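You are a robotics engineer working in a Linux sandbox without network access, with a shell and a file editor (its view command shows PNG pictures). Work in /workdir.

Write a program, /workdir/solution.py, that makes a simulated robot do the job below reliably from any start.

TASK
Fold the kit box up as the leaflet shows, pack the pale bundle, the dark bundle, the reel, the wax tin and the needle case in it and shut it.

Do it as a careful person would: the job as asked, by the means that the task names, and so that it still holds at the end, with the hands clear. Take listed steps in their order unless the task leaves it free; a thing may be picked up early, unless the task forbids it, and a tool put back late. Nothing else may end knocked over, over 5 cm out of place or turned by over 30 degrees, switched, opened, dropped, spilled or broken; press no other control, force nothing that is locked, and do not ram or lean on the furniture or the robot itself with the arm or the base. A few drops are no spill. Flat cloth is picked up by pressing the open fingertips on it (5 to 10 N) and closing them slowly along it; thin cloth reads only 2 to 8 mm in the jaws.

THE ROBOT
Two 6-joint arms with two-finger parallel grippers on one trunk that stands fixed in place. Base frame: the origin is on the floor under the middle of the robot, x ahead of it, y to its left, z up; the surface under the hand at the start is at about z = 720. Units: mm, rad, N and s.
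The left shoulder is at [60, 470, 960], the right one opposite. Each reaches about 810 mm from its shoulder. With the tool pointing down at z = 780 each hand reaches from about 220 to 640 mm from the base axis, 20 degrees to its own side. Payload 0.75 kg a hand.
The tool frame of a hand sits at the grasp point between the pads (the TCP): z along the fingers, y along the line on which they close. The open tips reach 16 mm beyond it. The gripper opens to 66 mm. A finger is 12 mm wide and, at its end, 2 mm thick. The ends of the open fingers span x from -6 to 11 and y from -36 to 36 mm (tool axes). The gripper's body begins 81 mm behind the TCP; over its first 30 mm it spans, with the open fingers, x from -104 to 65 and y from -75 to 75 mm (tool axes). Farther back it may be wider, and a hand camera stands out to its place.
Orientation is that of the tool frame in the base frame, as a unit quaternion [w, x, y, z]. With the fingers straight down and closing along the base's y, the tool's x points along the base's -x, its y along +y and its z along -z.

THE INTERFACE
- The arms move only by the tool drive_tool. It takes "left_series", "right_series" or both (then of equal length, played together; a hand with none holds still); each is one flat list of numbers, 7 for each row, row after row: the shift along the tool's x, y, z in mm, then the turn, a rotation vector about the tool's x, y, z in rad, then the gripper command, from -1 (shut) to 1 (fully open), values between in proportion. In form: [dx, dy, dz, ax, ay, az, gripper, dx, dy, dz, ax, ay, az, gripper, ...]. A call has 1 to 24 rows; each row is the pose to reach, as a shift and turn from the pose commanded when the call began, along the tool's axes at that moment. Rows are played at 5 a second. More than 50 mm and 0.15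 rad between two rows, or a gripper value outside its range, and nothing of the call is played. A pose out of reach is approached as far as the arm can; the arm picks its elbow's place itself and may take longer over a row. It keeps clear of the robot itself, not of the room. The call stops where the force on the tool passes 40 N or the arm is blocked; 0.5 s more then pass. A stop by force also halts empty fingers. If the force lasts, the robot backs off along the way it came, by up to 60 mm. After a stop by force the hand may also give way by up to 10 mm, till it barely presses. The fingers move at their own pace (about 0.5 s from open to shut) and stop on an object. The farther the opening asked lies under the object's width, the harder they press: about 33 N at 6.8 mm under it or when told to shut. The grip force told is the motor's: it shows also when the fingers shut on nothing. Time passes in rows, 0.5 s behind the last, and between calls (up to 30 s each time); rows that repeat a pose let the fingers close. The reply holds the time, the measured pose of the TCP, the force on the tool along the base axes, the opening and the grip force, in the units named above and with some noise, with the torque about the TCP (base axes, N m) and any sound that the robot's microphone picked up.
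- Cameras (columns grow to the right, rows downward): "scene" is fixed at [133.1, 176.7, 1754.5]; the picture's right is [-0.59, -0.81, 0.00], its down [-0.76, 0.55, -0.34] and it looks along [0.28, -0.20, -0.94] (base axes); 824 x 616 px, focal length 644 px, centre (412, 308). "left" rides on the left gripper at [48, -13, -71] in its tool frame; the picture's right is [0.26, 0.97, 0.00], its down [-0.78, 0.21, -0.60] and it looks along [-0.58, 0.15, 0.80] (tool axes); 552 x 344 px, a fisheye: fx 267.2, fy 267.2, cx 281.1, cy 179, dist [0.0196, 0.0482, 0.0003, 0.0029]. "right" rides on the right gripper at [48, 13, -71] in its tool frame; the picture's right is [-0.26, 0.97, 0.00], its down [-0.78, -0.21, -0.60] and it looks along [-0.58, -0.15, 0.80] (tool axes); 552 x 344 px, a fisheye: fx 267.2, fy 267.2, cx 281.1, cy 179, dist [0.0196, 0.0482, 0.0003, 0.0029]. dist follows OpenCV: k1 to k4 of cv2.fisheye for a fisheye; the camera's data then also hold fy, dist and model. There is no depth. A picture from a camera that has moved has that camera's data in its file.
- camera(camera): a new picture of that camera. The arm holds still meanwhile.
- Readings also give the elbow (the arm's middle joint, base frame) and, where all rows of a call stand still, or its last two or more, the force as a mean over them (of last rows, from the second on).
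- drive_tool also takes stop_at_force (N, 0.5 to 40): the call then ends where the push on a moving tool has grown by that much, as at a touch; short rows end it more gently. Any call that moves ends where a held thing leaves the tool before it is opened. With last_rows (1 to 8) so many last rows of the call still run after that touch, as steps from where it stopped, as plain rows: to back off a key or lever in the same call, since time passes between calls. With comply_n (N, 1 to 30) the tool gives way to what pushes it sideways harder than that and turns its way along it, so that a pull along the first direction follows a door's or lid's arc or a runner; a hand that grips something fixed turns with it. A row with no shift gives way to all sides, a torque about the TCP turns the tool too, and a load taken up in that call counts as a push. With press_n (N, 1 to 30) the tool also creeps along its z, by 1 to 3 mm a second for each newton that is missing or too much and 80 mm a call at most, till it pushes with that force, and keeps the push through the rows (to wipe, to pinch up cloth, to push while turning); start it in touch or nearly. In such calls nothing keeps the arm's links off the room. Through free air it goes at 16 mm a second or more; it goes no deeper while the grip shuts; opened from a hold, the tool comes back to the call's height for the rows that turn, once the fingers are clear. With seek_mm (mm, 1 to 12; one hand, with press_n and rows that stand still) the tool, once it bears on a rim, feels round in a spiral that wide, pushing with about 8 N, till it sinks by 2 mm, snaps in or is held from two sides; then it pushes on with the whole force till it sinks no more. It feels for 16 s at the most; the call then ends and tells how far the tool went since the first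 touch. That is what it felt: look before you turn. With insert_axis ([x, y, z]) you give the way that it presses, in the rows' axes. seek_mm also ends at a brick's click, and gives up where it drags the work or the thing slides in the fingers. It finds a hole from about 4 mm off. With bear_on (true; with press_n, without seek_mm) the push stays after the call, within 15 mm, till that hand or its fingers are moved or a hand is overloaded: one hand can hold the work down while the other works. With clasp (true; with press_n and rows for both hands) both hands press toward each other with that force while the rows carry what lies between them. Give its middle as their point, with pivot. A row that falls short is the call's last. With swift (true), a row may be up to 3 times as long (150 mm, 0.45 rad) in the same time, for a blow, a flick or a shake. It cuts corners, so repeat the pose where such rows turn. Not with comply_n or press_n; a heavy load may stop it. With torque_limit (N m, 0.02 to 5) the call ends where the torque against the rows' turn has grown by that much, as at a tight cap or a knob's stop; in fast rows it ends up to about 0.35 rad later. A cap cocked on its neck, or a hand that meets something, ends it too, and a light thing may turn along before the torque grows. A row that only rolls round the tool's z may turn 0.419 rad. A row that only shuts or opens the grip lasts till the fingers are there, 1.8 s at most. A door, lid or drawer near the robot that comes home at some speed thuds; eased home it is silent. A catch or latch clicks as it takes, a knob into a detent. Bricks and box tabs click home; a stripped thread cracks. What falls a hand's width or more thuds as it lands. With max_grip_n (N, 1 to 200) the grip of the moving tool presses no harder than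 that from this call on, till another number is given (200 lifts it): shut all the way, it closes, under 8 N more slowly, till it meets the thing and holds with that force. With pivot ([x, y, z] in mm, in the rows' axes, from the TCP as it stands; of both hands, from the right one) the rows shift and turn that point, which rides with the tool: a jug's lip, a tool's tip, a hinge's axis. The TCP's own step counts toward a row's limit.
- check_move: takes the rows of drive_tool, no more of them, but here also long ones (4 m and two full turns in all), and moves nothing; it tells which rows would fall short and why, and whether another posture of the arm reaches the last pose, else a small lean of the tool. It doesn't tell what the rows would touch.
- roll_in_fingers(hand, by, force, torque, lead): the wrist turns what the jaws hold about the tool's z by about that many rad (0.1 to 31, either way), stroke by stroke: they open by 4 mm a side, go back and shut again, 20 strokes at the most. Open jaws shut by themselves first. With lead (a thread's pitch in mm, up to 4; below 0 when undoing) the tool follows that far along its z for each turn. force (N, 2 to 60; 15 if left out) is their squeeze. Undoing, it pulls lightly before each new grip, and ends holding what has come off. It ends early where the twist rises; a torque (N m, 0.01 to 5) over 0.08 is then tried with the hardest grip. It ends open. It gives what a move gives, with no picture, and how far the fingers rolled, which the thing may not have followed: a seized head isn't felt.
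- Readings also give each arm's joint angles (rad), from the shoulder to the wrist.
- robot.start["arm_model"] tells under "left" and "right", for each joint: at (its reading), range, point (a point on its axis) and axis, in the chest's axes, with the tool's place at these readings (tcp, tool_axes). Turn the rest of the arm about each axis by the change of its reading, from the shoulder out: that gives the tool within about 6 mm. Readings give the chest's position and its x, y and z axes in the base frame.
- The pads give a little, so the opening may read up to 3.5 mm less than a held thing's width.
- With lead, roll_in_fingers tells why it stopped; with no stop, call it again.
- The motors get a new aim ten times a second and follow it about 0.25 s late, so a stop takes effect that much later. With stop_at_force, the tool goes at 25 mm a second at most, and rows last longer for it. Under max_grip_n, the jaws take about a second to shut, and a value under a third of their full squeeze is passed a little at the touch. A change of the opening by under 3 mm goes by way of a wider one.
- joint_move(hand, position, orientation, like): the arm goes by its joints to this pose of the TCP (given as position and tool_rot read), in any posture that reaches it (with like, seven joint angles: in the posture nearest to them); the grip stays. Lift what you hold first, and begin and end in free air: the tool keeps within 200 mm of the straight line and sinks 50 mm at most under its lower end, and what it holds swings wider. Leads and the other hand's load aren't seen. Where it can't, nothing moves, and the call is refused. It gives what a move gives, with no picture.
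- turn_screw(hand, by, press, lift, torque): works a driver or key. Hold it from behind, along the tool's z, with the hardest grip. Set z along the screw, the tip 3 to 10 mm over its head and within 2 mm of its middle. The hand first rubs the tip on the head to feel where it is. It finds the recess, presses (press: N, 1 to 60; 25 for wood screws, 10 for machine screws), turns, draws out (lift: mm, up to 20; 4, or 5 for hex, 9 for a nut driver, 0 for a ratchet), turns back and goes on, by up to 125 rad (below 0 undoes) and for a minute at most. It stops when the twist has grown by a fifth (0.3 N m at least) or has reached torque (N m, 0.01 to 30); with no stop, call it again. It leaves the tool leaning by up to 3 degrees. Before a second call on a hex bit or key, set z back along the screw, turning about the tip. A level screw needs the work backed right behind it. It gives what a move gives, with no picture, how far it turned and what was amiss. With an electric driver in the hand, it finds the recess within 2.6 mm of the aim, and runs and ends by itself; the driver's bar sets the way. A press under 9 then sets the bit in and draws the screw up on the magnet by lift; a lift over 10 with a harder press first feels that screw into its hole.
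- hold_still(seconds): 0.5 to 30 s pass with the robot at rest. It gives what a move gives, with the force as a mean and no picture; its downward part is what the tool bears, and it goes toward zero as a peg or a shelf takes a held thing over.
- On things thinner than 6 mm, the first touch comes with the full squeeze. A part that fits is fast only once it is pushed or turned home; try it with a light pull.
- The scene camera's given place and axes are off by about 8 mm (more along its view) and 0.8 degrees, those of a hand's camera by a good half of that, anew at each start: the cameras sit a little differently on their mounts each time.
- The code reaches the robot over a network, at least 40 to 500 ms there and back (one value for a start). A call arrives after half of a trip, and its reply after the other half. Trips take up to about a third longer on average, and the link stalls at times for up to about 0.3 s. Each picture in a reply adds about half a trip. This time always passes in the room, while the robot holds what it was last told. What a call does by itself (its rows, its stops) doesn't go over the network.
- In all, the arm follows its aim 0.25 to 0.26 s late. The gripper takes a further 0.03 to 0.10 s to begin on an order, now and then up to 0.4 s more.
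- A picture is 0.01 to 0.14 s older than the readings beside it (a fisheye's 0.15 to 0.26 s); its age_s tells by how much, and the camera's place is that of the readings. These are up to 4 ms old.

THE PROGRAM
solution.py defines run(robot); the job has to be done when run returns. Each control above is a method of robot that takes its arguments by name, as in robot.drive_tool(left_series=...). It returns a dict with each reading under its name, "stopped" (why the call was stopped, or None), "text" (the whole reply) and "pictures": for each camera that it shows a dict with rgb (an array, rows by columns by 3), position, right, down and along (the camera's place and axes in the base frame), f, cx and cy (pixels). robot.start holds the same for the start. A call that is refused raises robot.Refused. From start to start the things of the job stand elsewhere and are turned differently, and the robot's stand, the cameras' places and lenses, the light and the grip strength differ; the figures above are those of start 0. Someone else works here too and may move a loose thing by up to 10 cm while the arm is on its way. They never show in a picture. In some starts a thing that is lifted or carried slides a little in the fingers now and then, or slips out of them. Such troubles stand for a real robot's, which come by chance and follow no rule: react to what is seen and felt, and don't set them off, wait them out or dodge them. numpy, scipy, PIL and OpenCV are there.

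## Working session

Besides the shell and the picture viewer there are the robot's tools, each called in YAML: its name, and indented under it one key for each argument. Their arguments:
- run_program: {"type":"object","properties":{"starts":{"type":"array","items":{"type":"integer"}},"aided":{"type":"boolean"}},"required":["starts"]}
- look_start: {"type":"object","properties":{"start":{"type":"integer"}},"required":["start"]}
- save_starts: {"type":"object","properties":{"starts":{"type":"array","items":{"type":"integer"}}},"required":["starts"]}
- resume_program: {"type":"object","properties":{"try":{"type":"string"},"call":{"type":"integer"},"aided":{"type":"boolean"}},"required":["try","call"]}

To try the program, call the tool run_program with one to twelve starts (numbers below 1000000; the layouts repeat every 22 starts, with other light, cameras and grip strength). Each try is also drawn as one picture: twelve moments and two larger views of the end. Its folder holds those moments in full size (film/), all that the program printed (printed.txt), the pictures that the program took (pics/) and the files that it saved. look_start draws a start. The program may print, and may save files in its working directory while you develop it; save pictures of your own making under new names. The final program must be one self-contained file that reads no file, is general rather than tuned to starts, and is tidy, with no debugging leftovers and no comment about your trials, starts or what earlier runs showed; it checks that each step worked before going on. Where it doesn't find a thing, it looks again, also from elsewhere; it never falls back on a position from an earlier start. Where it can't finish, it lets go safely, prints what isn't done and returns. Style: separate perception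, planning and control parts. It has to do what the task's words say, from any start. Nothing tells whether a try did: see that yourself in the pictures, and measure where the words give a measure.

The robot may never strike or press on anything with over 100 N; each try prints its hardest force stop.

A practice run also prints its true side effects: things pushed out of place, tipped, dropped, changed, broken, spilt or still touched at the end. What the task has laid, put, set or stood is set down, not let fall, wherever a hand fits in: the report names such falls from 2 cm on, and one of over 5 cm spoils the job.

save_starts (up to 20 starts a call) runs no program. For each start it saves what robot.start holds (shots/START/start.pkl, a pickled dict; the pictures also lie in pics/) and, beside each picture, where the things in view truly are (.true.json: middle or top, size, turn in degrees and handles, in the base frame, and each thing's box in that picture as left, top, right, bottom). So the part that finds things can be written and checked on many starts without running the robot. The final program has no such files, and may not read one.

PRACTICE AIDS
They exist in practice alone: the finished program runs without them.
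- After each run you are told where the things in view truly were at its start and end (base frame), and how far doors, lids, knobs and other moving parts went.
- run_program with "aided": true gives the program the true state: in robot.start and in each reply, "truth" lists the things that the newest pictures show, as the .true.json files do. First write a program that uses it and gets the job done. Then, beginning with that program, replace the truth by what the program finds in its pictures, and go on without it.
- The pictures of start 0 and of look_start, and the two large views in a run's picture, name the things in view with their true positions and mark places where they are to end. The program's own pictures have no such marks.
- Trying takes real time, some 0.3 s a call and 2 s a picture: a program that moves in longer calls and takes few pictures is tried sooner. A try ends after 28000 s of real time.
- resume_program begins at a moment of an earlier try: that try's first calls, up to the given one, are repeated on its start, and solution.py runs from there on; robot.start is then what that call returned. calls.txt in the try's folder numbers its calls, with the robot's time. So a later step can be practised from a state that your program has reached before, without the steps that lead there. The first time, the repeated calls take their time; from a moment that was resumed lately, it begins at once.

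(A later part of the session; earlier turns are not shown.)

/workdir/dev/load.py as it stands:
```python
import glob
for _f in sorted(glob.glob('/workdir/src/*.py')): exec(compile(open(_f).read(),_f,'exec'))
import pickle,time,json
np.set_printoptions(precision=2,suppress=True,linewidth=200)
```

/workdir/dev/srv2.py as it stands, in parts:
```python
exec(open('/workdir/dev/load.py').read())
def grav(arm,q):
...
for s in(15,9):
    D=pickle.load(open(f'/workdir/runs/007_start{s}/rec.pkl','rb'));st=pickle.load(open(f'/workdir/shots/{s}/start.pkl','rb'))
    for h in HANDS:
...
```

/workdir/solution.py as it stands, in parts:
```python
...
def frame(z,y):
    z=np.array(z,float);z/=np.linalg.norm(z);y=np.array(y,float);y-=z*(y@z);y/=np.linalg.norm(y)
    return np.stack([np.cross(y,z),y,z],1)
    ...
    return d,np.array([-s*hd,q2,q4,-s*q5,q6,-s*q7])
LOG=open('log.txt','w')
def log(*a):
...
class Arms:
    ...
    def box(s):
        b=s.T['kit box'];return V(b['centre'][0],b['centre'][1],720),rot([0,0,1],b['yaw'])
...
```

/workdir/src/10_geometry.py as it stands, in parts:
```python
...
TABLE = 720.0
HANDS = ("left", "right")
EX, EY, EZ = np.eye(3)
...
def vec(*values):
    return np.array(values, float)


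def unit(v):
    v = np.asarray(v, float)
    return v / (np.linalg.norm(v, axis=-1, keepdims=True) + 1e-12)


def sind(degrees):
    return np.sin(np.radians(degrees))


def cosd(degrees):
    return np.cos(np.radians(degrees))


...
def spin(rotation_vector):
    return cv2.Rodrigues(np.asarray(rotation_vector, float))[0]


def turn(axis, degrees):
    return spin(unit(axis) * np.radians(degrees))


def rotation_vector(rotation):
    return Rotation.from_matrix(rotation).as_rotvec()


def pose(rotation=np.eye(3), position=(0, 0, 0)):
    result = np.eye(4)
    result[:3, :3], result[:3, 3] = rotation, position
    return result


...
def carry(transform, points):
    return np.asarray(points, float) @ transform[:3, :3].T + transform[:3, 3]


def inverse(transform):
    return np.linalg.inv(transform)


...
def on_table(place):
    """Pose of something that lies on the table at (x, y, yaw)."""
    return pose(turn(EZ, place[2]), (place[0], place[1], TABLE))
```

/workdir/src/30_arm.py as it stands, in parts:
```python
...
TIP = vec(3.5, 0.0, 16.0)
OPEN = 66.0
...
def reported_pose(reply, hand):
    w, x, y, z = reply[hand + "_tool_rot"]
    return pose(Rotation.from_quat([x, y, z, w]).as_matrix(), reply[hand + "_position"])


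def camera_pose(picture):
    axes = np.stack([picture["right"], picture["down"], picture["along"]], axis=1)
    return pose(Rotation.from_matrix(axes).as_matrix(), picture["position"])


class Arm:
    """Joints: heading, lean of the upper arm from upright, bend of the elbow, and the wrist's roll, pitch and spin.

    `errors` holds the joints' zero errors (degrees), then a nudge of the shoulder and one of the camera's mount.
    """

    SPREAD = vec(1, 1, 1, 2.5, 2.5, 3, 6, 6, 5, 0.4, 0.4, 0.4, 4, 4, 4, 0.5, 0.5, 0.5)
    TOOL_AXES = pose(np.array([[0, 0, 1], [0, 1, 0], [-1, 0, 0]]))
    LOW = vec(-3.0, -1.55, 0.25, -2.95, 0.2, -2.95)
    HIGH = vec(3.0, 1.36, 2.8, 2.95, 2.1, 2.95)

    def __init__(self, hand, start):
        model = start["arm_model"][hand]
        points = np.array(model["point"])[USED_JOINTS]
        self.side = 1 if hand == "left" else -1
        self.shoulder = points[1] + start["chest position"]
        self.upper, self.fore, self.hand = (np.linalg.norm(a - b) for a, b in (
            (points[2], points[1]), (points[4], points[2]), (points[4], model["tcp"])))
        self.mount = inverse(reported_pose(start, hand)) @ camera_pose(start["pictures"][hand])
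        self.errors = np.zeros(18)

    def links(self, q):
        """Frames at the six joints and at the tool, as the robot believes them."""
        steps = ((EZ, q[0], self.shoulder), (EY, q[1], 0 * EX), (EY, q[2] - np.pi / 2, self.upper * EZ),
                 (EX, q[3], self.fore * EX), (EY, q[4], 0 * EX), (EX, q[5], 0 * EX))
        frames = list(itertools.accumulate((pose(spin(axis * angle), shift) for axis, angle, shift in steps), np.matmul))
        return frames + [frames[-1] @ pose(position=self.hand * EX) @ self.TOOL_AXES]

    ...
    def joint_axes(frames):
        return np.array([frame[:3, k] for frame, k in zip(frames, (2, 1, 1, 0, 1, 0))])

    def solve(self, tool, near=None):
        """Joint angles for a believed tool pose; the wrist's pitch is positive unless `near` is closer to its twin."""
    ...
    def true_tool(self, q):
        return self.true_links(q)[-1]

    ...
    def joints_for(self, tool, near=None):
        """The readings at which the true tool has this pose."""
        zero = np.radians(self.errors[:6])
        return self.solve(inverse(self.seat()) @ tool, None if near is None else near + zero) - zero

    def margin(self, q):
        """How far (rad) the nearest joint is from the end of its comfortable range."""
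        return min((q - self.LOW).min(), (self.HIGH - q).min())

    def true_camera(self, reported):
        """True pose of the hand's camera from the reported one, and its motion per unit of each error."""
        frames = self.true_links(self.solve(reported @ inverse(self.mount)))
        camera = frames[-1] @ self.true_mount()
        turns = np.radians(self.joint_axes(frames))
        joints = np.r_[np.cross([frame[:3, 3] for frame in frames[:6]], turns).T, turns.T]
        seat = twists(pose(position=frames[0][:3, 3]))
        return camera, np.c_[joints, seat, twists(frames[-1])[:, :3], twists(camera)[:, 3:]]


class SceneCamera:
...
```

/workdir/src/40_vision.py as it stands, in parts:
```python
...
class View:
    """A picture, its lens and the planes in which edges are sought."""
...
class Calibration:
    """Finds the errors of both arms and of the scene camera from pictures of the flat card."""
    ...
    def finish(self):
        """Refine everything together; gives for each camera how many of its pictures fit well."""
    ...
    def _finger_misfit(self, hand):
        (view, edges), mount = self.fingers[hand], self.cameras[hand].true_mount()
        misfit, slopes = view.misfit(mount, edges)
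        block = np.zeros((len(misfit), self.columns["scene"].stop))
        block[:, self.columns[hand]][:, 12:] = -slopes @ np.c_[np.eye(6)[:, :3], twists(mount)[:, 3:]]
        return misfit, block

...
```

```bash
cd /workdir; python3 - <<'E'
import re
s=open('src/30_arm.py').read()
s=s.replace('''    def true_camera(self, reported):
        """True pose of the hand's camera''','''    def torques(self, frames, point, force):
        """Joint torques (N m) of a force at a point of the hand."""
        levers = point - np.array([frame[:3, 3] for frame in frames[:6]])
        return (np.cross(levers, force) * self.joint_axes(frames)).sum(1) / 1000

    def weight(self, frames):
        """Joint torques of the arm's own weight."""
        total = np.zeros(6)
        for link, offset, mass in self.MASSES:
            total[:link + 1] += self.torques(frames, carry(frames[link], offset), -9.81 * mass * EZ)[:link + 1]
        return total

    def true_camera(self, reported):
        """True pose of the hand's camera''')
s=s.replace('''    HIGH = vec(3.0, 1.36, 2.8, 2.95, 2.1, 2.95)
''','''    HIGH = vec(3.0, 1.36, 2.8, 2.95, 2.1, 2.95)
    MASSES = ((1, (0, 0, 208), 0.79), (2, (105, 0, 0), 0.32), (3, (-48, 0, 0), 0.41), (4, (47, 0, 0), 0.115),
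              (5, (90, 0, 15), 0.7))
''')
s=s.replace('''def camera_pose(picture):''','''def aim(direction, closing, point, at=TIP):
    """Tool pose with the fingers along `direction`, closing along `closing`, and the tool's point `at` on `point`."""
    z = unit(direction)
    y = unit(closing - z * (z @ closing))
    axes = np.stack([np.cross(y, z), y, z], axis=1)
    return pose(axes, point - axes @ at)


def camera_pose(picture):''')
open('src/30_arm.py','w').write(s)
E
cat > src/70_control.py <<'E'
# ======================================================================================
# Control: driving the arms
# ======================================================================================

Aim = namedtuple("Aim", "joints opening push")
NO_PUSH = np.zeros(3)


class Drive:
    """One arm's commands. Its joints sag and stick, so each command leads the angles that are wanted."""

    SAG = np.radians(vec(0, 0.142, 0.12, 0, 0, 0))
    FRICTION = np.radians(vec(0.1, 0.3, 0.48, 0.2, 0.25, 0.22))
    LOAD_FRICTION = np.radians(vec(0, 0.075, 0, 0, 0, 0))
    STIFFNESS = vec(200, 300, 300, 60, 60, 60)

    def __init__(self, arm, joints):
        self.arm = arm
        self.aim = Aim(joints, OPEN, NO_PUSH)
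        self.command = None
        self.sense = np.zeros(6)
        self.trim = np.zeros((2, 6))

    def advance(self, goal):
        """The believed tool pose to command so that the arm comes to the next aim."""
        self.sense = np.clip(self.sense + (goal.joints - self.aim.joints) / np.radians(0.03), -1, 1)
        self.aim = goal
        frames = self.arm.links(goal.joints)
        weight = self.arm.weight(frames)
        lead = (0.85 * self.sense * (self.FRICTION + self.LOAD_FRICTION * abs(weight)) - self.SAG * weight
                + (self.trim[1] * (1 + self.sense) + self.trim[0] * (1 - self.sense)) / 2
                + self.arm.torques(frames, carry(frames[-1], TIP), goal.push) / self.STIFFNESS)
        return self.arm.links(goal.joints + lead)[-1]

    def learn(self, joints, gain):
        """Take up what a free move fell short by."""
        short = self.aim.joints - joints
        self.trim = np.clip(self.trim + gain * short * np.array([self.sense < -0.9, self.sense > 0.9]), -0.012, 0.012)


class Rig:
    """Both arms, moved in the room's true coordinates."""

    def __init__(self, robot):
        self.robot, self.reply = robot, robot.start
        self.arms = {hand: Arm(hand, robot.start) for hand in HANDS}
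        self.drives = {hand: Drive(arm, arm.solve(reported_pose(self.reply, hand))) for hand, arm in self.arms.items()}

    def joints(self, hand):
        return self.arms[hand].solve(reported_pose(self.reply, hand), self.drives[hand].aim.joints)

    def tool(self, hand):
        """Where the tool is."""
        return self.arms[hand].true_tool(self.joints(hand))

    def goal(self, hand):
        """Where the tool was last sent."""
        return self.arms[hand].true_tool(self.drives[hand].aim.joints)

    def lag(self, hand):
        return carry(self.tool(hand), TIP) - carry(self.goal(hand), TIP)

    def width(self, hand):
        return self.reply[hand + "_grip_width"]

    def anchor(self, hand):
        """Make the commanded pose known: rows are relative to it, and a stop changes it."""
        drive = self.drives[hand]
        command = drive.advance(drive.aim._replace(joints=self.joints(hand), push=NO_PUSH))
        x, y, z, w = Rotation.from_matrix(command[:3, :3]).as_quat().tolist()
        self.reply = self.robot.joint_move(hand=hand, position=command[:3, 3].tolist(), orientation=[w, x, y, z],
                                           like=list(self.reply[hand + "_joint angles"]))
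        drive.command = command

    def play(self, aims, **options):
        """Play each hand's aims, five a second; tells whether all were played."""
        count = max(len(series) for series in aims.values())
        for first in range(0, count, 24):
            rows = {hand + "_series": self._rows(hand, [series[min(k, len(series) - 1)]
                                                        for k in range(first, min(first + 24, count))])
                    for hand, series in aims.items()}
            self.reply = self.robot.drive_tool(**rows, **options)
            if self.reply["stopped"] or "short by" in self.reply["text"]:
                for hand in aims:
                    self.drives[hand].aim = self.drives[hand].aim._replace(joints=self.joints(hand))
                    self.drives[hand].command = reported_pose(self.reply, hand)
                return False
        return True

    def _rows(self, hand, aims):
        drive, rows = self.drives[hand], []
        origin = inverse(drive.command)
        for goal in aims:
            drive.command = drive.advance(goal)
            step = origin @ drive.command
            rows += [*step[:3, 3], *rotation_vector(step[:3, :3]), np.clip(2 * goal.opening / OPEN - 1, -1, 1)]
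        return [float(value) for value in rows]

    def line(self, hand, tools, pace=25.0, opening=None, push=NO_PUSH):
        """Aims along straight lines through tool poses, `pace` mm a row at most."""
        arm, last = self.arms[hand], self.drives[hand].aim
        joints, previous = [last.joints], self.goal(hand)
        for tool in tools:
            start, shift = carry(previous, TIP), carry(tool, TIP) - carry(previous, TIP)
            rotation = rotation_vector(previous[:3, :3].T @ tool[:3, :3])
            count = int(max(np.linalg.norm(shift) / pace, np.linalg.norm(rotation) / min(0.09, pace / 100)) + 0.999) or 1
            for share in np.arange(1, count + 1) / count:
                axes = previous[:3, :3] @ spin(rotation * share)
                joints.append(arm.joints_for(pose(axes, start + shift * share - axes @ TIP), joints[-1]))
            previous = tool
        return self._aims(last, joints[1:], opening, push)

    def swing(self, hand, postures, opening=None):
        """Aims along straight lines in joint space."""
        arm, last = self.arms[hand], self.drives[hand].aim
        joints = [last.joints]
        for posture in postures:
            samples = np.linspace(joints[-1], posture, 13)
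            tools = [arm.links(q)[-1] for q in samples]
            steps = [inverse(a) @ b for a, b in zip(tools, tools[1:])]
            rows = max(max(np.linalg.norm(step[:3, 3]) / 32, np.linalg.norm(rotation_vector(step[:3, :3])) / 0.1)
                       for step in steps)
            joints += list(np.linspace(joints[-1], posture, int(12 * rows) + 2)[1:])
        return self._aims(last, joints[1:], opening, NO_PUSH)

    @staticmethod
    def _aims(last, joints, opening, push):
        opening = last.opening if opening is None else opening
        return [Aim(q, last.opening + (opening - last.opening) * share, last.push + (push - last.push) * share)
                for q, share in zip(joints, np.arange(1, len(joints) + 1) / len(joints))]

    def move(self, hand, *tools, **how):
        return self.play({hand: self.line(hand, tools, **how)})

    def settle(self, hand, within=0.7):
        """Bring a free hand to where it was sent."""
        drive = self.drives[hand]
        for _ in range(4):
            if np.linalg.norm(self.lag(hand)) < within:
                break
            goal, joints = drive.aim, self.joints(hand)
            drive.learn(joints, 0.6)
            drive.aim = goal._replace(joints=joints)
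            self.play({hand: [goal, goal]})

    def look(self, camera):
        self.reply = self.robot.camera(camera=camera)
        return View(camera, self.reply["pictures"][camera])
E
cat > src/60_plan.py <<'E'
# ======================================================================================
# Planning: where to look from
# ======================================================================================

def calibration_postures(arm, box, start, count=13):
    """Varied postures that show the flat card to a hand's camera, ordered into a short tour from `start`."""
    random, card = np.random.default_rng(0), on_table(box.place)
    postures = []
    for _ in range(6000):
        tip = carry(card, random.uniform((-120, -190, 60), (120, 300, 170)))
        tilt = turn(EX, random.uniform(-40, 40)) @ turn(EY, random.uniform(-40, 40)) @ turn(EZ, random.uniform(-180, 180))
        tool = aim(-tilt[:, 2], tilt[:, 1], tip)
        eye, ray = carry(tool, arm.mount[:3, 3]), tool[:3, :3] @ vec(-0.35, 0, 0.93)
        spot = carry(inverse(card), eye + ray * (TABLE - eye[2]) / ray[2])
        body = carry(tool, vec(0, 0, -110))
        if (280 < tip[0] < 540 and 270 < body[0] < 500 and arm.side * body[1] > -150
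                and ray[2] < -0.5 and abs(spot[0]) < 90 and -130 < spot[1] < 260):
            q = arm.joints_for(tool)
            if arm.margin(q) > 0.2 and abs(q[3]) < 1.5 and abs(q[5]) < 2.6:
                postures.append(q)
        if len(postures) == 12 * count:
            break
    postures = np.array(postures)
    scaled = postures / postures.std(0)
    chosen = [int(np.argmin(abs(postures - start).sum(1)))]
    while len(chosen) < count:
        chosen.append(int(np.linalg.norm(scaled[:, None] - scaled[chosen], axis=2).min(1).argmax()))
    tour = [chosen.pop(0)]
    while chosen:
        tour.append(chosen.pop(int(abs(postures[chosen] - postures[tour[-1]]).max(1).argmin())))
    return postures[tour]
E
cat > dev/x.py <<'E'
# ---- experiment helpers ----
import pickle, time, os
np.set_printoptions(precision=1,suppress=True,linewidth=200)
LOG=open('log.txt','w')
def log(*a):
    print(*a,file=LOG);LOG.flush()
FLAT={'left back ear':(-107.1,111.8),'back wall':(0,112.2),'left side':(-107.2,0),'front wall':(0,-112.2),'wall top':(0,-141.2),'inner wall':(0,-169.6),'right front ear':(107.1,-112.3),'left lid wing':(-96.9,222.7),'lid':(0,219.3),'left front ear':(-107.1,-112.3),'right back ear':(107.1,111.8),'right lid wing':(96.9,222.7),'lid flap':(0,321.6),'right side':(107.2,0),'':(0,0)}
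def truthplace(T):
    a=[];b=[];flat=all(abs(t.get('now',0))<3 for t in T.values())
    for n,t in T.items():
        if n=='kit box' or flat and n.startswith('kit box') and n[8:] in FLAT: a.append(FLAT[n[8:]]);b.append(t['centre'][:2])
    if len(a)<4: return vec(*T['kit box']['centre'][:2],T['kit box']['yaw'])
    a=np.array(a);b=np.array(b);a0=a-a.mean(0);b0=b-b.mean(0)
    y=np.degrees(np.arctan2((a0[:,0]*b0[:,1]-a0[:,1]*b0[:,0]).sum(),(a0*b0).sum()))
    return np.r_[b.mean(0)-turn(EZ,y)[:2,:2]@a.mean(0),y]
SHORT={'left side':'sL','right side':'sR','front wall':'front','wall top':'ridge','inner wall':'inner','back wall':'back','lid':'lid','lid flap':'flap','left front ear':'feL','right front ear':'feR','left back ear':'beL','right back ear':'beR','left lid wing':'wL','right lid wing':'wR'}
def truth(rig,tag='',cams=('scene',)):
    T={}
    for c in cams:
        rig.look(c);T.update({t['name']:t for t in rig.reply.get('truth',[])})
    b=T.get('kit box')
    log('##',tag,(b['centre'],b['yaw'],b['tilt']) if b else None,' '.join(f"{SHORT.get(n[8:],n)}={t['now']:.0f}" for n,t in T.items() if 'now' in t and abs(t['now'])>.4))
    return T
def show(rig,h,tag='',box=None,at=TIP):
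    p=carry(rig.tool(h),at);lag=rig.lag(h)
    if box is not None: F=on_table(box.place);p=carry(inverse(F),p);lag=lag@F[:3,:3]
    log(tag,h[0],'p',p,'lag',lag,'F',np.array(rig.reply[h+'_ft_force']),'w',rig.width(h))
def save(name,rig,**more):
    r=rig.robot;rig.robot=None;rp=rig.reply;rig.reply={k:v for k,v in rp.items() if k not in('pictures','truth')}
    st=dict(rig=dict(arms={h:a.__dict__ for h,a in rig.arms.items()},drives={h:{**d.__dict__,'arm':None,'aim':tuple(d.aim)} for h,d in rig.drives.items()},reply=rig.reply),calls=r.count,**more)
    pickle.dump(st,open(name+'.pkl','wb'));rig.robot=r;rig.reply=rp;log('saved',name,'after call',r.count)
def restore(st,robot):
    rig=Rig.__new__(Rig);rig.robot=robot;rig.reply=st['rig']['reply'];rig.arms={};rig.drives={};robot.count=st['calls']
    for h in HANDS:
        a=rig.arms[h]=Arm.__new__(Arm);a.__dict__.update(st['rig']['arms'][h])
        d=rig.drives[h]=Drive.__new__(Drive);d.__dict__.update(st['rig']['drives'][h]);d.arm=a;d.aim=Aim(*d.aim)
    return rig
class Spy:
    def __init__(s,r): s.r=r;s.count=0;s.start=r.start;s.Refused=r.Refused
    def __getattr__(s,n):
        f=getattr(s.r,n)
        def g(**k):
            s.count+=1;r=f(**k)
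            odd=[l for l in r['text'].split('\n') if l and not l.startswith(('time','left_','right_','chest','left joints','right joints'))]
            if odd and n!='camera': log('   !!',s.count,n,odd)
            return r
        return g
E
cat > dev/e5.py <<'E'
def park(rig,h):
    a=rig.arms[h];return a.joints_for(aim(-EZ,EY,vec(330,400*a.side,960)))
def run(robot):
    robot=Spy(robot);rig=Rig(robot)
    log(os.path.exists('/workdir/src/10_geometry.py'),os.getcwd())
    for h in HANDS: rig.anchor(h)
    rig.play({h:rig.swing(h,[park(rig,h)]) for h in HANDS})
    T=truth(rig,'start');box=Box(truthplace(T));t0=box.place.copy()
    cal=Calibration({**rig.arms,'scene':SceneCamera()},box);cal.add(View('scene',rig.reply['pictures']['scene']))
    for h in HANDS:
        for q in calibration_postures(rig.arms[h],box,rig.joints(h)):
            rows=rig.swing(h,[q]);rig.play({h:rows+rows[-1:]*2})
            log(h,len(rows),'short',np.degrees(q-rig.joints(h)).round(2).tolist(),rig.drives[h].sense,rig.lag(h));rig.drives[h].learn(rig.joints(h),.3)
            cal.add(rig.look(h))
        rig.play({h:rig.swing(h,[park(rig,h)])});rig.settle(h);show(rig,h,'settled');log(np.degrees(rig.drives[h].trim).round(2).tolist())
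    log(cal.finish(),box.place,t0,[cal._finger_misfit(h)[0].std().round(2) for h in HANDS])
    for h in HANDS: log(rig.arms[h].errors)
    save('cal',rig,place=box.place,true_place=t0,scene=cal.cameras['scene'].errors)
E
cat > mk.sh <<'E'
#!/bin/bash
# mk.sh experiment [state.pkl]
cd /workdir
{ for f in src/*.py; do cat $f; echo; echo; done; cat dev/x.py
if [ -n "$2" ]; then python3 -c "
import sys,base64,zlib
print('import base64,zlib;STATE=pickle.loads(zlib.decompress(base64.b64decode(%r)))'%base64.b64encode(zlib.compress(open(sys.argv[1],'rb').read())))" $2; fi
for e in ${1//,/ }; do cat dev/$e.py; done; } > solution.py
python3 -m py_compile solution.py
E
chmod +x mk.sh; ./mk.sh e5
python3 - <<'E'
exec(open('/workdir/dev/load.py').read())
exec(open('/workdir/dev/x.py').read().replace("open('log.txt','w')","None"))
for s in(15,9,17,0):
    st=pickle.load(open(f'/workdir/shots/{s}/start.pkl','rb'))
    T={t['name']:t for t in json.load(open(f'/workdir/shots/{s}/pics/000_scene.true.json'))['things']}
    for h in HANDS:
        a=Arm(h,st);t=time.time();P=calibration_postures(a,Box(truthplace(T)),a.solve(reported_pose(st,h)))
        low=min(carry(a.links(q)[-1],TIP)[2] for u,v in zip(P,P[1:]) for q in np.linspace(u,v,10))
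        print(s,h,P.std(0).round(2).tolist(),low,time.time()-t)
E
```

```text
15 left [0.27, 0.25, 0.46, 0.62, 0.43, 1.75] 792.2925868543172 0.8609147071838379
15 right [0.23, 0.26, 0.47, 0.67, 0.46, 1.74] 779.3023826470013 0.8598873615264893
9 left [0.23, 0.21, 0.42, 0.6, 0.41, 1.83] 780.0415893368573 0.6746068000793457
9 right [0.29, 0.31, 0.52, 0.74, 0.43, 1.68] 791.6233154936085 0.3656802177429199
17 left [0.25, 0.21, 0.4, 0.66, 0.41, 1.76] 750.528087898703 0.8690810203552246
17 right [0.24, 0.27, 0.54, 0.67, 0.46, 1.67] 786.5105078024923 0.49198007583618164
0 left [0.29, 0.23, 0.45, 0.62, 0.46, 1.87] 782.5968184325795 0.7135021686553955
0 right [0.23, 0.27, 0.37, 0.6, 0.34, 1.72] 788.109866579549 0.503441572189331
```

run_program:
  starts: [15]
  aided: true

```text
start 15: the program crashed; ended at 4 s after 4 calls; force stops 0; side effects: none; picture: runs/008_start15/film.png
truly, at the start (base frame, mm): kit box middle [423.0, -22.0, 721.0], turned -12.0 degrees; pale bundle middle [467.0, 399.0, 732.0], turned -169.0 degrees; kit box inside top [423.0, -20.0, 723.0], turned -12.0 degrees; dark bundle middle [532.0, 443.0, 732.0], turned -21.0 degrees; reel middle [463.0, -301.0, 732.0], turned -7.0 degrees; wax tin middle [310.0, -220.0, 730.0], turned 170.0 degrees; needle case middle [333.0, -311.0, 729.0], turned -82.0 degrees; kit box wall top middle [393.0, -160.0, 721.0], turned to -0.0 degrees (shut 90.0, open 0.0); kit box inner wall middle [388.0, -188.0, 721.0], turned to -0.0 degrees (shut 90.0, open 0.0); kit box front wall middle [399.0, -132.0, 721.0], turned to -0.0 degrees (shut 90.0, open 0.0); kit box left front ear middle [295.0, -110.0, 721.0], turned to -0.0 degrees (shut 90.0, open 0.0); kit box right front ear middle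 [504.0, -154.0, 721.0], turned to -0.0 degrees (shut 90.0, open 0.0); kit box left lid wing middle [374.0, 216.0, 721.0], turned to 0.0 degrees (shut 90.0, open 0.0); kit box left back ear middle [341.0, 110.0, 721.0], turned to 0.0 degrees (shut 90.0, open 0.0); kit box lid middle [468.0, 192.0, 721.0], turned to 0.0 degrees (shut 90.0, open 0.0); kit box back wall middle [446.0, 88.0, 721.0], turned to -0.0 degrees (shut 90.0, open 0.0)
truly, at the end (base frame, mm): kit box middle [423.0, -22.0, 721.0], turned -12.0 degrees; pale bundle middle [467.0, 399.0, 732.0], turned -169.0 degrees; kit box inside top [423.0, -20.0, 723.0], turned -12.0 degrees; dark bundle middle [532.0, 443.0, 732.0], turned -21.0 degrees; reel middle [463.0, -301.0, 732.0], turned -7.0 degrees; wax tin middle [310.0, -220.0, 730.0], turned 170.0 degrees; needle case middle [333.0, -311.0, 729.0], turned -82.0 degrees; pale slat middle [463.0, -556.0, 748.0], turned -90.0 degrees; kit box left lid wing middle [374.0, 216.0, 721.0], turned to 0.0 degrees (shut 90.0, open 0.0); kit box lid flap middle [490.0, 293.0, 721.0], turned to 0.0 degrees (shut 90.0, open 0.0); kit box inner wall middle [388.0, -188.0, 721.0], turned to -0.0 degrees (shut 90.0, open 0.0); pale slat middle [463.0, -608.0, 748.0], turned -89.0 degrees; kit box lid middle [468.0, 192.0, 721.0], turned to 0.0 degrees (shut 90.0, open 0.0); kit box wall top middle [393.0, -160.0, 721.0], turned to -0.0 degrees (shut 90.0, open 0.0); gift tray middle [450.0, 635.0, 734.0], turned -90.0 degrees; pale slat middle [463.0, -660.0, 748.0], turned -92.0 degrees
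truly, parts that move: kit box wall top turns from 90 (shut) to 0 (open) degrees: -0 at the start, -0 to -0 on the way, -0 at the end; kit box inner wall turns from 90 (shut) to 0 (open) degrees: -0 at the start, -0 to -0 on the way, -0 at the end; kit box front wall turns from 90 (shut) to 0 (open) degrees: -0 at the start, -0 to -0 on the way, -0 at the end; kit box left front ear turns from 90 (shut) to 0 (open) degrees: -0 at the start, -0 to -0 on the way, -0 at the end; kit box right front ear turns from 90 (shut) to 0 (open) degrees: -0 at the start, -0 to -0 on the way, -0 at the end; kit box left lid wing turns from 90 (shut) to 0 (open) degrees: 0 at the start, 0 to 0 on the way, 0 at the end; kit box left back ear turns from 90 (shut) to 0 (open) degrees: 0 at the start, 0 to 0 on the way, 0 at the end; kit box lid turns from 90 (shut) to 0 (open) degrees: 0 at the start, 0 to 0 on the way, 0 at the end
Traceback (most recent call last):
  File "solution.py", line 799, in run
    for q in calibration_postures(rig.arms[h],box,rig.joints(h)):
                                                  ~~~~~~~~~~^^^
  File "solution.py", line 641, in joints
    return self.arms[hand].solve(reported_pose(self.reply, hand), self.drives[hand].aim.joints)
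                                 ~~~~~~~~~~~~~^^^^^^^^^^^^^^^^^^
  File "solution.py", line 211, in reported_pose
    w, x, y, z = reply[hand + "_tool_rot"]
                 ~~~~~^^^^^^^^^^^^^^^^^^^^
KeyError: 'left_tool_rot'
```

```bash
cd /workdir; cat runs/008_start15/log.txt; python3 - <<'E'
s=open('src/70_control.py').read()
s=s.replace('''        self.reply = self.robot.camera(camera=camera)
        return View(camera, self.reply["pictures"][camera])''','''        return View(camera, self.robot.camera(camera=camera)["pictures"][camera])''')
open('src/70_control.py','w').write(s)
s=open('dev/x.py').read()
s=s.replace("rig.look(c);T.update({t['name']:t for t in rig.reply.get('truth',[])})","rig.view=rig.look(c);T.update({t['name']:t for t in rig.robot.last.get('truth',[])})")
s=s.replace("s.count+=1;r=f(**k)","s.count+=1;s.last=r=f(**k)")
open('dev/x.py','w').write(s)
s=open('dev/e5.py').read()
s=s.replace("View('scene',rig.reply['pictures']['scene'])","rig.view")
open('dev/e5.py','w').write(s)
E
./mk.sh e5
```

```text
True /workdir/runs/008_start15
## start ([423.0, -22.0, 721.0], -12.0, 0) 
```

run_program:
  starts: [15]
  aided: true

```text
start 15: the program ran to its end; ended at 135 s after 67 calls; force stops 0; side effects: none; picture: runs/009_start15/film.png
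truly, at the start (base frame, mm): kit box middle [423.0, -22.0, 721.0], turned -12.0 degrees; pale bundle middle [467.0, 399.0, 732.0], turned -169.0 degrees; kit box inside top [423.0, -20.0, 723.0], turned -12.0 degrees; dark bundle middle [532.0, 443.0, 732.0], turned -21.0 degrees; reel middle [463.0, -301.0, 732.0], turned -7.0 degrees; wax tin middle [310.0, -220.0, 730.0], turned 170.0 degrees; needle case middle [333.0, -311.0, 729.0], turned -82.0 degrees; kit box wall top middle [393.0, -160.0, 721.0], turned to -0.0 degrees (shut 90.0, open 0.0); kit box inner wall middle [388.0, -188.0, 721.0], turned to -0.0 degrees (shut 90.0, open 0.0); kit box front wall middle [399.0, -132.0, 721.0], turned to -0.0 degrees (shut 90.0, open 0.0); kit box left front ear middle [295.0, -110.0, 721.0], turned to -0.0 degrees (shut 90.0, open 0.0); kit box right front ear middle [504.0, -154.0, 721.0], turned to -0.0 degrees (shut 90.0, open 0.0); kit box left lid wing middle [374.0, 216.0, 721.0], turned to 0.0 degrees (shut 90.0, open 0.0); kit box left back ear middle [341.0, 110.0, 721.0], turned to 0.0 degrees (shut 90.0, open 0.0); kit box lid middle [468.0, 192.0, 721.0], turned to 0.0 degrees (shut 90.0, open 0.0); kit box back wall middle [446.0, 88.0, 721.0], turned to -0.0 degrees (shut 90.0, open 0.0)
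truly, at the end (base frame, mm): kit box middle [423.0, -22.0, 721.0], turned -12.0 degrees; pale bundle middle [467.0, 399.0, 732.0], turned -169.0 degrees; kit box inside top [423.0, -20.0, 723.0], turned -12.0 degrees; dark bundle middle [532.0, 443.0, 732.0], turned -21.0 degrees; reel middle [463.0, -301.0, 732.0], turned -7.0 degrees; wax tin middle [310.0, -220.0, 730.0], turned 170.0 degrees; needle case middle [333.0, -311.0, 729.0], turned -82.0 degrees; pale slat middle [463.0, -556.0, 748.0], turned -90.0 degrees; kit box left lid wing middle [374.0, 216.0, 721.0], turned to 0.0 degrees (shut 90.0, open 0.0); kit box lid flap middle [490.0, 293.0, 721.0], turned to 0.0 degrees (shut 90.0, open 0.0); pale slat middle [463.0, -608.0, 748.0], turned -89.0 degrees; kit box inner wall middle [388.0, -188.0, 721.0], turned to -0.0 degrees (shut 90.0, open 0.0); kit box wall top middle [393.0, -160.0, 721.0], turned to -0.0 degrees (shut 90.0, open 0.0); kit box lid middle [468.0, 192.0, 721.0], turned to 0.0 degrees (shut 90.0, open 0.0); gift tray middle [450.0, 635.0, 734.0], turned -90.0 degrees; pale slat middle [463.0, -660.0, 748.0], turned -92.0 degrees
truly, parts that move: kit box wall top turns from 90 (shut) to 0 (open) degrees: -0 at the start, -0 to -0 on the way, -0 at the end; kit box inner wall turns from 90 (shut) to 0 (open) degrees: -0 at the start, -0 to -0 on the way, -0 at the end; kit box front wall turns from 90 (shut) to 0 (open) degrees: -0 at the start, -0 to -0 on the way, -0 at the end; kit box left front ear turns from 90 (shut) to 0 (open) degrees: -0 at the start, -0 to -0 on the way, -0 at the end; kit box right front ear turns from 90 (shut) to 0 (open) degrees: -0 at the start, -0 to -0 on the way, -0 at the end; kit box left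 lid wing turns from 90 (shut) to 0 (open) degrees: 0 at the start, 0 to 0 on the way, 0 at the end; kit box left back ear turns from 90 (shut) to 0 (open) degrees: 0 at the start, 0 to 0 on the way, 0 at the end; kit box lid turns from 90 (shut) to 0 (open) degrees: 0 at the start, 0 to 0 on the way, 0 at the end
```

```bash
cd /workdir; cat runs/009_start15/log.txt; tail -2 runs/009_start15/calls.txt
```

```text
True /workdir/runs/009_start15
## start ([423.0, -22.0, 721.0], -12.0, 0) 
left 8 short [0.06, 0.31, -0.33, 0.18, 0.14, 0.03] [-1.  1. -1. -1. -1.  1.] [-1.4 -0.1  0.8]
left 5 short [0.11, 0.12, -0.27, 0.23, 0.47, -0.07] [-1.  1. -1.  1.  1. -1.] [-1.  -1.6 -0.6]
left 20 short [-0.02, -0.06, 0.06, 0.65, -0.09, -0.71] [-1.  1.  1.  1. -1.  1.] [-0.4  0.5 -1. ]
left 7 short [-0.16, -0.41, -0.07, -0.71, 0.4, 0.47] [ 1. -1.  1.  1. -1.  1.] [ 0.3  0.3 -2.7]
left 12 short [0.19, -0.03, -0.12, 0.07, -0.15, 0.32] [-1.  1. -1. -1.  1.  1.] [-2.1 -0.  -1. ]
left 12 short [-0.05, -0.15, 0.03, -0.21, 0.1, 0.37] [ 1. -1.  1. -1. -1.  1.] [ 0.7  0.5 -0.9]
left 6 short [-0.19, 0.02, 0.0, -0.08, -0.25, -0.24] [-1.  1. -1. -1.  1.  1.] [0.7 2.2 0.1]
left 16 short [-0.01, 0.08, -0.26, 0.12, 0.1, -0.12] [ 1. -1.  1. -1. -1. -1.] [-0.8  0.5 -0.4]
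left 6 short [-0.22, 0.33, -0.32, -0.24, -0.03, -0.21] [ 1. -1.  1.  1. -1. -1.] [-0.7  2.4  0.8]
left 22 short [0.09, 0.16, -0.19, -0.31, 0.1, 0.29] [-1.  1. -1.  1.  1. -1.] [-0.3  0.4 -0.1]
left 17 short [0.05, -0.18, 0.34, -0.11, -0.42, 0.0] [ 1. -1.  1. -1. -1. -1.] [-0.3 -0.5  0.1]
left 10 short [0.21, -0.1, 0.56, -0.84, -0.44, 1.04] [-1.  1. -1.  1. -1. -1.] [-0.8 -1.4  1.2]
left 12 short [-0.02, 0.03, -0.04, 0.42, -0.04, 0.04] [-1.  1. -1.  1.  1. -1.] [-1.3  0.1 -0.5]
settled l p [330.2 400.1 960.2] lag [0.2 0.1 0.2] F [ 5.7 -1.2  0.3] w 66.1
[[0.01, -0.08, -0.11, 0.13, 0.1, 0.29], [0.01, -0.01, -0.1, -0.14, -0.02, 0.04]]
right 11 short [-0.26, 0.13, -0.33, -0.22, 0.51, -0.1] [ 1.  1. -1.  1. -1. -1.] [-1.9  1.6 -0.4]
right 18 short [0.03, -0.16, 0.35, 0.2, -0.13, -0.15] [-1.  1. -1.  1.  1.  1.] [ 1.2 -0.2 -0. ]
right 26 short [-0.17, -0.52, 1.29, -0.27, -0.75, 0.34] [ 1.  1. -1. -1.  1. -1.] [-1.5  2.3  1.3]
right 10 short [-0.08, 0.09, -0.26, 0.11, -0.14, -0.32] [-1. -1.  1. -1. -1.  1.] [-0.9 -1.3 -0.4]
right 23 short [0.06, 0.08, -0.08, -0.19, -0.07, 0.33] [ 1.  1. -1.  1.  1.  1.] [-0.4 -0.7  0.1]
right 12 short [0.08, 0.11, 0.11, 0.15, 0.0, 0.09] [-1.  1.  1.  1. -1. -1.] [ 1.5 -0.1  1.2]
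right 10 short [0.06, -0.14, -0.13, -0.22, -0.14, 0.25] [-1. -1.  1.  1. -1.  1.] [-1.1 -0.3 -1.6]
right 5 short [0.24, 0.17, -0.42, 0.44, -0.19, -0.27] [ 1.  1. -1.  1. -1.  1.] [-1.  -3.4 -1.2]
right 21 short [-0.13, -0.09, -0.18, 0.67, 0.04, -0.62] [ 1.  1. -1. -1.  1. -1.] [-0.6 -0.3 -1.6]
right 19 short [0.03, -0.13, 0.04, -0.36, 0.26, 0.73] [-1. -1.  1.  1. -1. -1.] [ 1.1  0.5 -0.3]
right 20 short [0.08, 0.31, -0.56, -0.06, 0.63, 0.01] [ 1.  1. -1. -1.  1. -1.] [ 0.5 -0.2 -0.3]
right 9 short [-0.14, -0.21, 0.15, 0.54, -0.02, -0.52] [-1. -1.  1.  1. -1. -1.] [-0.2  0.1 -1.8]
right 13 short [-0.17, 0.04, -0.08, -0.48, -0.26, -0.1] [ 1. -1.  1. -1. -1.  1.] [-2.6 -0.3 -0.8]
settled r p [ 329.9 -400.5  960. ] lag [-0.1 -0.5 -0. ] F [ 5.1  0.8 -2.2] w 66.1
[[-0.08, -0.14, 0.02, 0.14, 0.04, 0.07], [-0.1, -0.09, 0.04, 0.02, -0.23, -0.14]]
{'left': np.int64(13), 'right': np.int64(13), 'scene': np.int64(1)} [429.8 -22.4 -12.2] [422.8 -22.  -12. ] [np.float64(0.38), np.float64(0.15)]
[-1.1 -0.2 -0.7  3.7 -0.4 -1.8  2.5 -2.6 -3.4  0.1  0.3 -0.2  1.8 -3.7 -2.4  0.3 -0.1 -0.2]
[-0.1  0.3 -0.5 -0.2  1.2  0.7  6.8  1.2 -0.2 -0.1 -0.2 -0.   7.1 -0.4 -6.7  0.1  0.6  0.5]
saved cal after call 67
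66 133.8 s drive_tool
67 134.8 s drive_tool
```

```bash
cd /workdir; cat >> dev/x.py <<'E'
def load(path,robot):
    robot=Spy(robot);st=pickle.load(open('/workdir/runs/'+path+'.pkl','rb'));return restore(st,robot),st
def park(rig,h):
    a=rig.arms[h];return a.joints_for(aim(-EZ,EY,vec(330,400*a.side,960)))
def natural(rig,h,direction,closing,point,at=TIP,flip=False):
    "of the two ways round, the one with the smaller spin; `at` given for +closing"
    best=[]
    for s in(1,-1):
        T=aim(direction,s*np.asarray(closing,float),point,TIP+(at-TIP)*[1,s,1]);best.append((abs(rig.arms[h].joints_for(T)[5]),T))
    return sorted(best,key=lambda b:b[0])[int(flip)][1]
def up(T,d): return pose(position=d*EZ)@T
def goto(rig,h,T,opening=None,above=50):
    q=rig.arms[h].joints_for(up(T,above));log('goto',h,q.round(2).tolist(),round(rig.arms[h].margin(rig.arms[h].joints_for(T)),2))
    rig.play({h:rig.swing(h,[q],opening)})
def lowest(T,opening):
    return carry(T,[TIP+(x,s*(opening/2+y),0) for x in(-4.75,4.75) for s in SIGNS for y in(0,2)])[:,2].min()
def seat(T,opening,z):
    return up(T,z-lowest(T,opening))
E
cat > dev/e6.py <<'E'
def run(robot):
    rig,st=load('009_start15/cal',robot);box=Box(st['place']);F=on_table(box.place);B=lambda *p:carry(F,vec(*p));D=lambda *d:F[:3,:3]@vec(*d)
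    hold=seat(natural(rig,'left',D(.3,-.55,-1),D(1,0,0),B(10,55,0)),0,TABLE+THICK)
    goto(rig,'left',hold,0);rig.move('left',up(hold,8));rig.settle('left');show(rig,'left','hover',box)
    rig.move('left',hold,pace=4);show(rig,'left','touch',box);rig.move('left',hold,hold,hold,push=-8*EZ);show(rig,'left','press',box)
    h='right';at=TIP-33*EY
    def tool(r,ang,a=20,b=20):
        return natural(rig,h,D(np.tan(np.radians(a)),np.tan(np.radians(b)),-1),D(cosd(a),0,sind(a)),B(-81.5-r*cosd(ang),-40,r*sind(ang)+1.25),at)
    T=seat(tool(58,0),66,TABLE);goto(rig,h,T,66);rig.move(h,up(T,8));rig.settle(h);show(rig,h,'hover',box,at)
    rig.move(h,T,pace=3,push=-2*EZ);show(rig,h,'down',box,at);truth(rig,'down',('right',))
    rig.move(h,seat(tool(49,0),66,TABLE),pace=2,push=-2*EZ+3*D(1,0,0));show(rig,h,'in',box,at);truth(rig,'in',('right',))
    for r,ang in((49,5),(48,10),(46,20),(42,35),(40,60),(40,90)):
        rig.move(h,tool(r,ang),pace=3,push=3*D(1,0,0)*(ang<15));show(rig,h,ang,box,at);truth(rig,ang,('right',))
    rig.move(h,tool(40,60),tool(45,30),tool(65,20),pace=6);truth(rig,'back',('right','scene'));show(rig,'left','holding',box)
    save('s1',rig,place=box.place)
E
./mk.sh e6
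```

```text
(no output)
```

resume_program:
  try: "009_start15"
  call: 67
  aided: true

```text
start 15: the program ran to its end; ended at 173 s after 33 calls; force stops 0; side effects: kit box is still touched; picture: runs/010_start15/film.png
truly, at the start (base frame, mm): kit box middle [423.0, -22.0, 721.0], turned -12.0 degrees; pale bundle middle [467.0, 399.0, 732.0], turned -169.0 degrees; kit box inside top [423.0, -20.0, 723.0], turned -12.0 degrees; dark bundle middle [532.0, 443.0, 732.0], turned -21.0 degrees; reel middle [463.0, -301.0, 732.0], turned -7.0 degrees; wax tin middle [310.0, -220.0, 730.0], turned 170.0 degrees; needle case middle [333.0, -311.0, 729.0], turned -82.0 degrees; kit box wall top middle [393.0, -160.0, 721.0], turned to -0.0 degrees (shut 90.0, open 0.0); kit box inner wall middle [388.0, -188.0, 721.0], turned to -0.0 degrees (shut 90.0, open 0.0); kit box front wall middle [399.0, -132.0, 721.0], turned to -0.0 degrees (shut 90.0, open 0.0); kit box left front ear middle [295.0, -110.0, 721.0], turned to -0.0 degrees (shut 90.0, open 0.0); kit box right front ear middle [504.0, -154.0, 721.0], turned to -0.0 degrees (shut 90.0, open 0.0); kit box left lid wing middle [374.0, 216.0, 721.0], turned to 0.0 degrees (shut 90.0, open 0.0); kit box left back ear middle [341.0, 110.0, 721.0], turned to 0.0 degrees (shut 90.0, open 0.0); kit box lid middle [468.0, 192.0, 721.0], turned to 0.0 degrees (shut 90.0, open 0.0); kit box back wall middle [446.0, 88.0, 721.0], turned to -0.0 degrees (shut 90.0, open 0.0)
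truly, at the end (base frame, mm): kit box middle [423.0, -22.0, 721.0], turned -12.0 degrees; pale bundle middle [467.0, 399.0, 732.0], turned -169.0 degrees; kit box inside top [424.0, -20.0, 723.0], turned -12.0 degrees; dark bundle middle [532.0, 443.0, 732.0], turned -21.0 degrees; reel middle [463.0, -301.0, 732.0], turned -7.0 degrees; wax tin middle [310.0, -220.0, 730.0], turned 170.0 degrees; needle case middle [333.0, -311.0, 729.0], turned -82.0 degrees; kit box back wall middle [446.0, 88.0, 721.0], turned to 0.0 degrees (shut 90.0, open 0.0); kit box left side middle [318.0, 0.0, 721.0], turned to 0.0 degrees (shut 90.0, open 0.0); kit box left front ear middle [296.0, -110.0, 722.0], turned to -0.0 degrees (shut 90.0, open 0.0); kit box right back ear middle [551.0, 65.0, 721.0], turned to 0.0 degrees (shut 90.0, open 0.0); kit box right side middle [528.0, -44.0, 721.0], turned to 0.0 degrees (shut 90.0, open 0.0); kit box left back ear middle [341.0, 109.0, 721.0], turned to 0.0 degrees (shut 90.0, open 0.0); kit box front wall middle [401.0, -132.0, 722.0], turned to -0.0 degrees (shut 90.0, open 0.0); kit box lid middle [468.0, 193.0, 721.0], turned to -0.0 degrees (shut 90.0, open 0.0); kit box wall top middle [395.0, -160.0, 722.0], turned to -0.0 degrees (shut 90.0, open 0.0)
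truly, parts that move: kit box wall top turns from 90 (shut) to 0 (open) degrees: -0 at the start, -0 to -0 on the way, -0 at the end; kit box inner wall turns from 90 (shut) to 0 (open) degrees: -0 at the start, -0 to -0 on the way, -0 at the end; kit box front wall turns from 90 (shut) to 0 (open) degrees: -0 at the start, -0 to -0 on the way, -0 at the end; kit box left front ear turns from 90 (shut) to 0 (open) degrees: -0 at the start, -0 to -0 on the way, -0 at the end; kit box right front ear turns from 90 (shut) to 0 (open) degrees: -0 at the start, -0 to -0 on the way, -0 at the end; kit box left lid wing turns from 90 (shut) to 0 (open) degrees: 0 at the start, 0 to 0 on the way, 0 at the end; kit box left back ear turns from 90 (shut) to 0 (open) degrees: 0 at the start, 0 to 0 on the way, 0 at the end; kit box lid turns from 90 (shut) to 0 (open) degrees: 0 at the start, 0 to 0 on the way, -0 at the end
```

```bash
cd /workdir; cat runs/010_*/log.txt; ls runs/010_*/pics | tail -30 | tr '\n' ' '
```

```text
goto left [-0.72, 0.93, 1.31, -0.67, 0.51, -1.65] 0.23
hover l p [11.8 55.2 15.1] lag [1.8 0.2 1.9] F [-0.6  0.7 -4.5] w 0.0
touch l p [12.9 54.5  8.4] lag [ 2.9 -0.5  3.2] F [-5.2  3.7  4.2] w 0.0
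press l p [12.1 55.4  5.7] lag [2.1 0.4 0.5] F [-5.3  5.3 10.2] w 0.0
goto right [1.16, 0.72, 1.64, -0.61, 0.43, 0.24] 0.14
hover r p [-75.6 -40.6  33.1] lag [ 1.9 -0.4  0.3] F [-3.  -7.   4.7] w 66.1
down r p [-76.2 -40.5  24.6] lag [ 1.3 -0.7 -0.1] F [-4.5 -7.8  7.3] w 65.8
## down ([423.0, -22.0, 721.0], -12.0, 0) 
in r p [-74.7 -38.5  24.6] lag [-6.1  1.  -0.1] F [ -8.8 -10.7  13.1] w 66.1
## in ([423.0, -22.0, 721.0], -12.0, 0) 
5 r p [-69.3 -39.3  27.6] lag [-1.   0.6 -0.6] F [ 3.1  9.6 -6.8] w 66.1
## 5 ([423.0, -22.0, 721.0], -12.0, 0) 
10 r p [-63.5 -42.5  30.8] lag [ 3.3 -2.5 -1.5] F [ 1.8  2.  -7.2] w 66.1
## 10 ([423.0, -22.0, 721.0], -12.0, 0) 
20 r p [-62.5 -38.6  38. ] lag [ 0.2  1.4 -1.6] F [-0.2 -1.3 -6.5] w 66.1
## 20 ([423.0, -22.0, 721.0], -12.0, 0) 
35 r p [-54.8 -39.   47.1] lag [-1.   0.9 -0.7] F [ 0.4  0.2 -7.2] w 66.1
## 35 ([423.0, -22.0, 721.0], -12.0, 0) 
60 r p [-40.6 -39.5  56.9] lag [-1.2  0.5 -1.4] F [ 0.9 -0.1 -6.6] w 66.1
## 60 ([423.0, -22.0, 721.0], -12.0, 0) 
90 r p [-19.7 -39.8  63.6] lag [-0.2  0.  -0.3] F [-5.  -9.   2.1] w 66.1
## 90 ([423.0, -22.0, 721.0], -12.0, 0) 
## back ([423.0, -22.0, 721.0], -12.0, 0) 
holding l p [12.5 55.5  5.6] lag [2.5 0.5 0.3] F [-1.3  2.   9.9] w 0.0
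saved s1 after call 100
105_right.json 105_right.png 107_right.json 107_right.png 109_right.json 109_right.png 111_right.json 111_right.png 113_right.json 113_right.png 116_right.json 116_right.png 118_right.json 118_right.png 120_right.json 120_right.png 122_right.json 122_right.png 123_scene.json 123_scene.png 
```

```bash
cd /workdir; python3 dev/tile.py --c 400,0 10 2 105 107 109 123; sed -n 68,82p runs/010_*/calls.txt | tr '\n' ';'
```

```text
68 139.2 s drive_tool;69 140.2 s drive_tool;70 141.3 s drive_tool;71 142.3 s drive_tool;72 143.3 s drive_tool;73 144.4 s drive_tool;74 145.4 s drive_tool;75 146.7 s drive_tool;76 150.9 s drive_tool;77 151.9 s drive_tool;78 153.0 s drive_tool;79 154.0 s drive_tool;80 155.1 s drive_tool;81 156.1 s drive_tool;82 157.3 s drive_tool;
```

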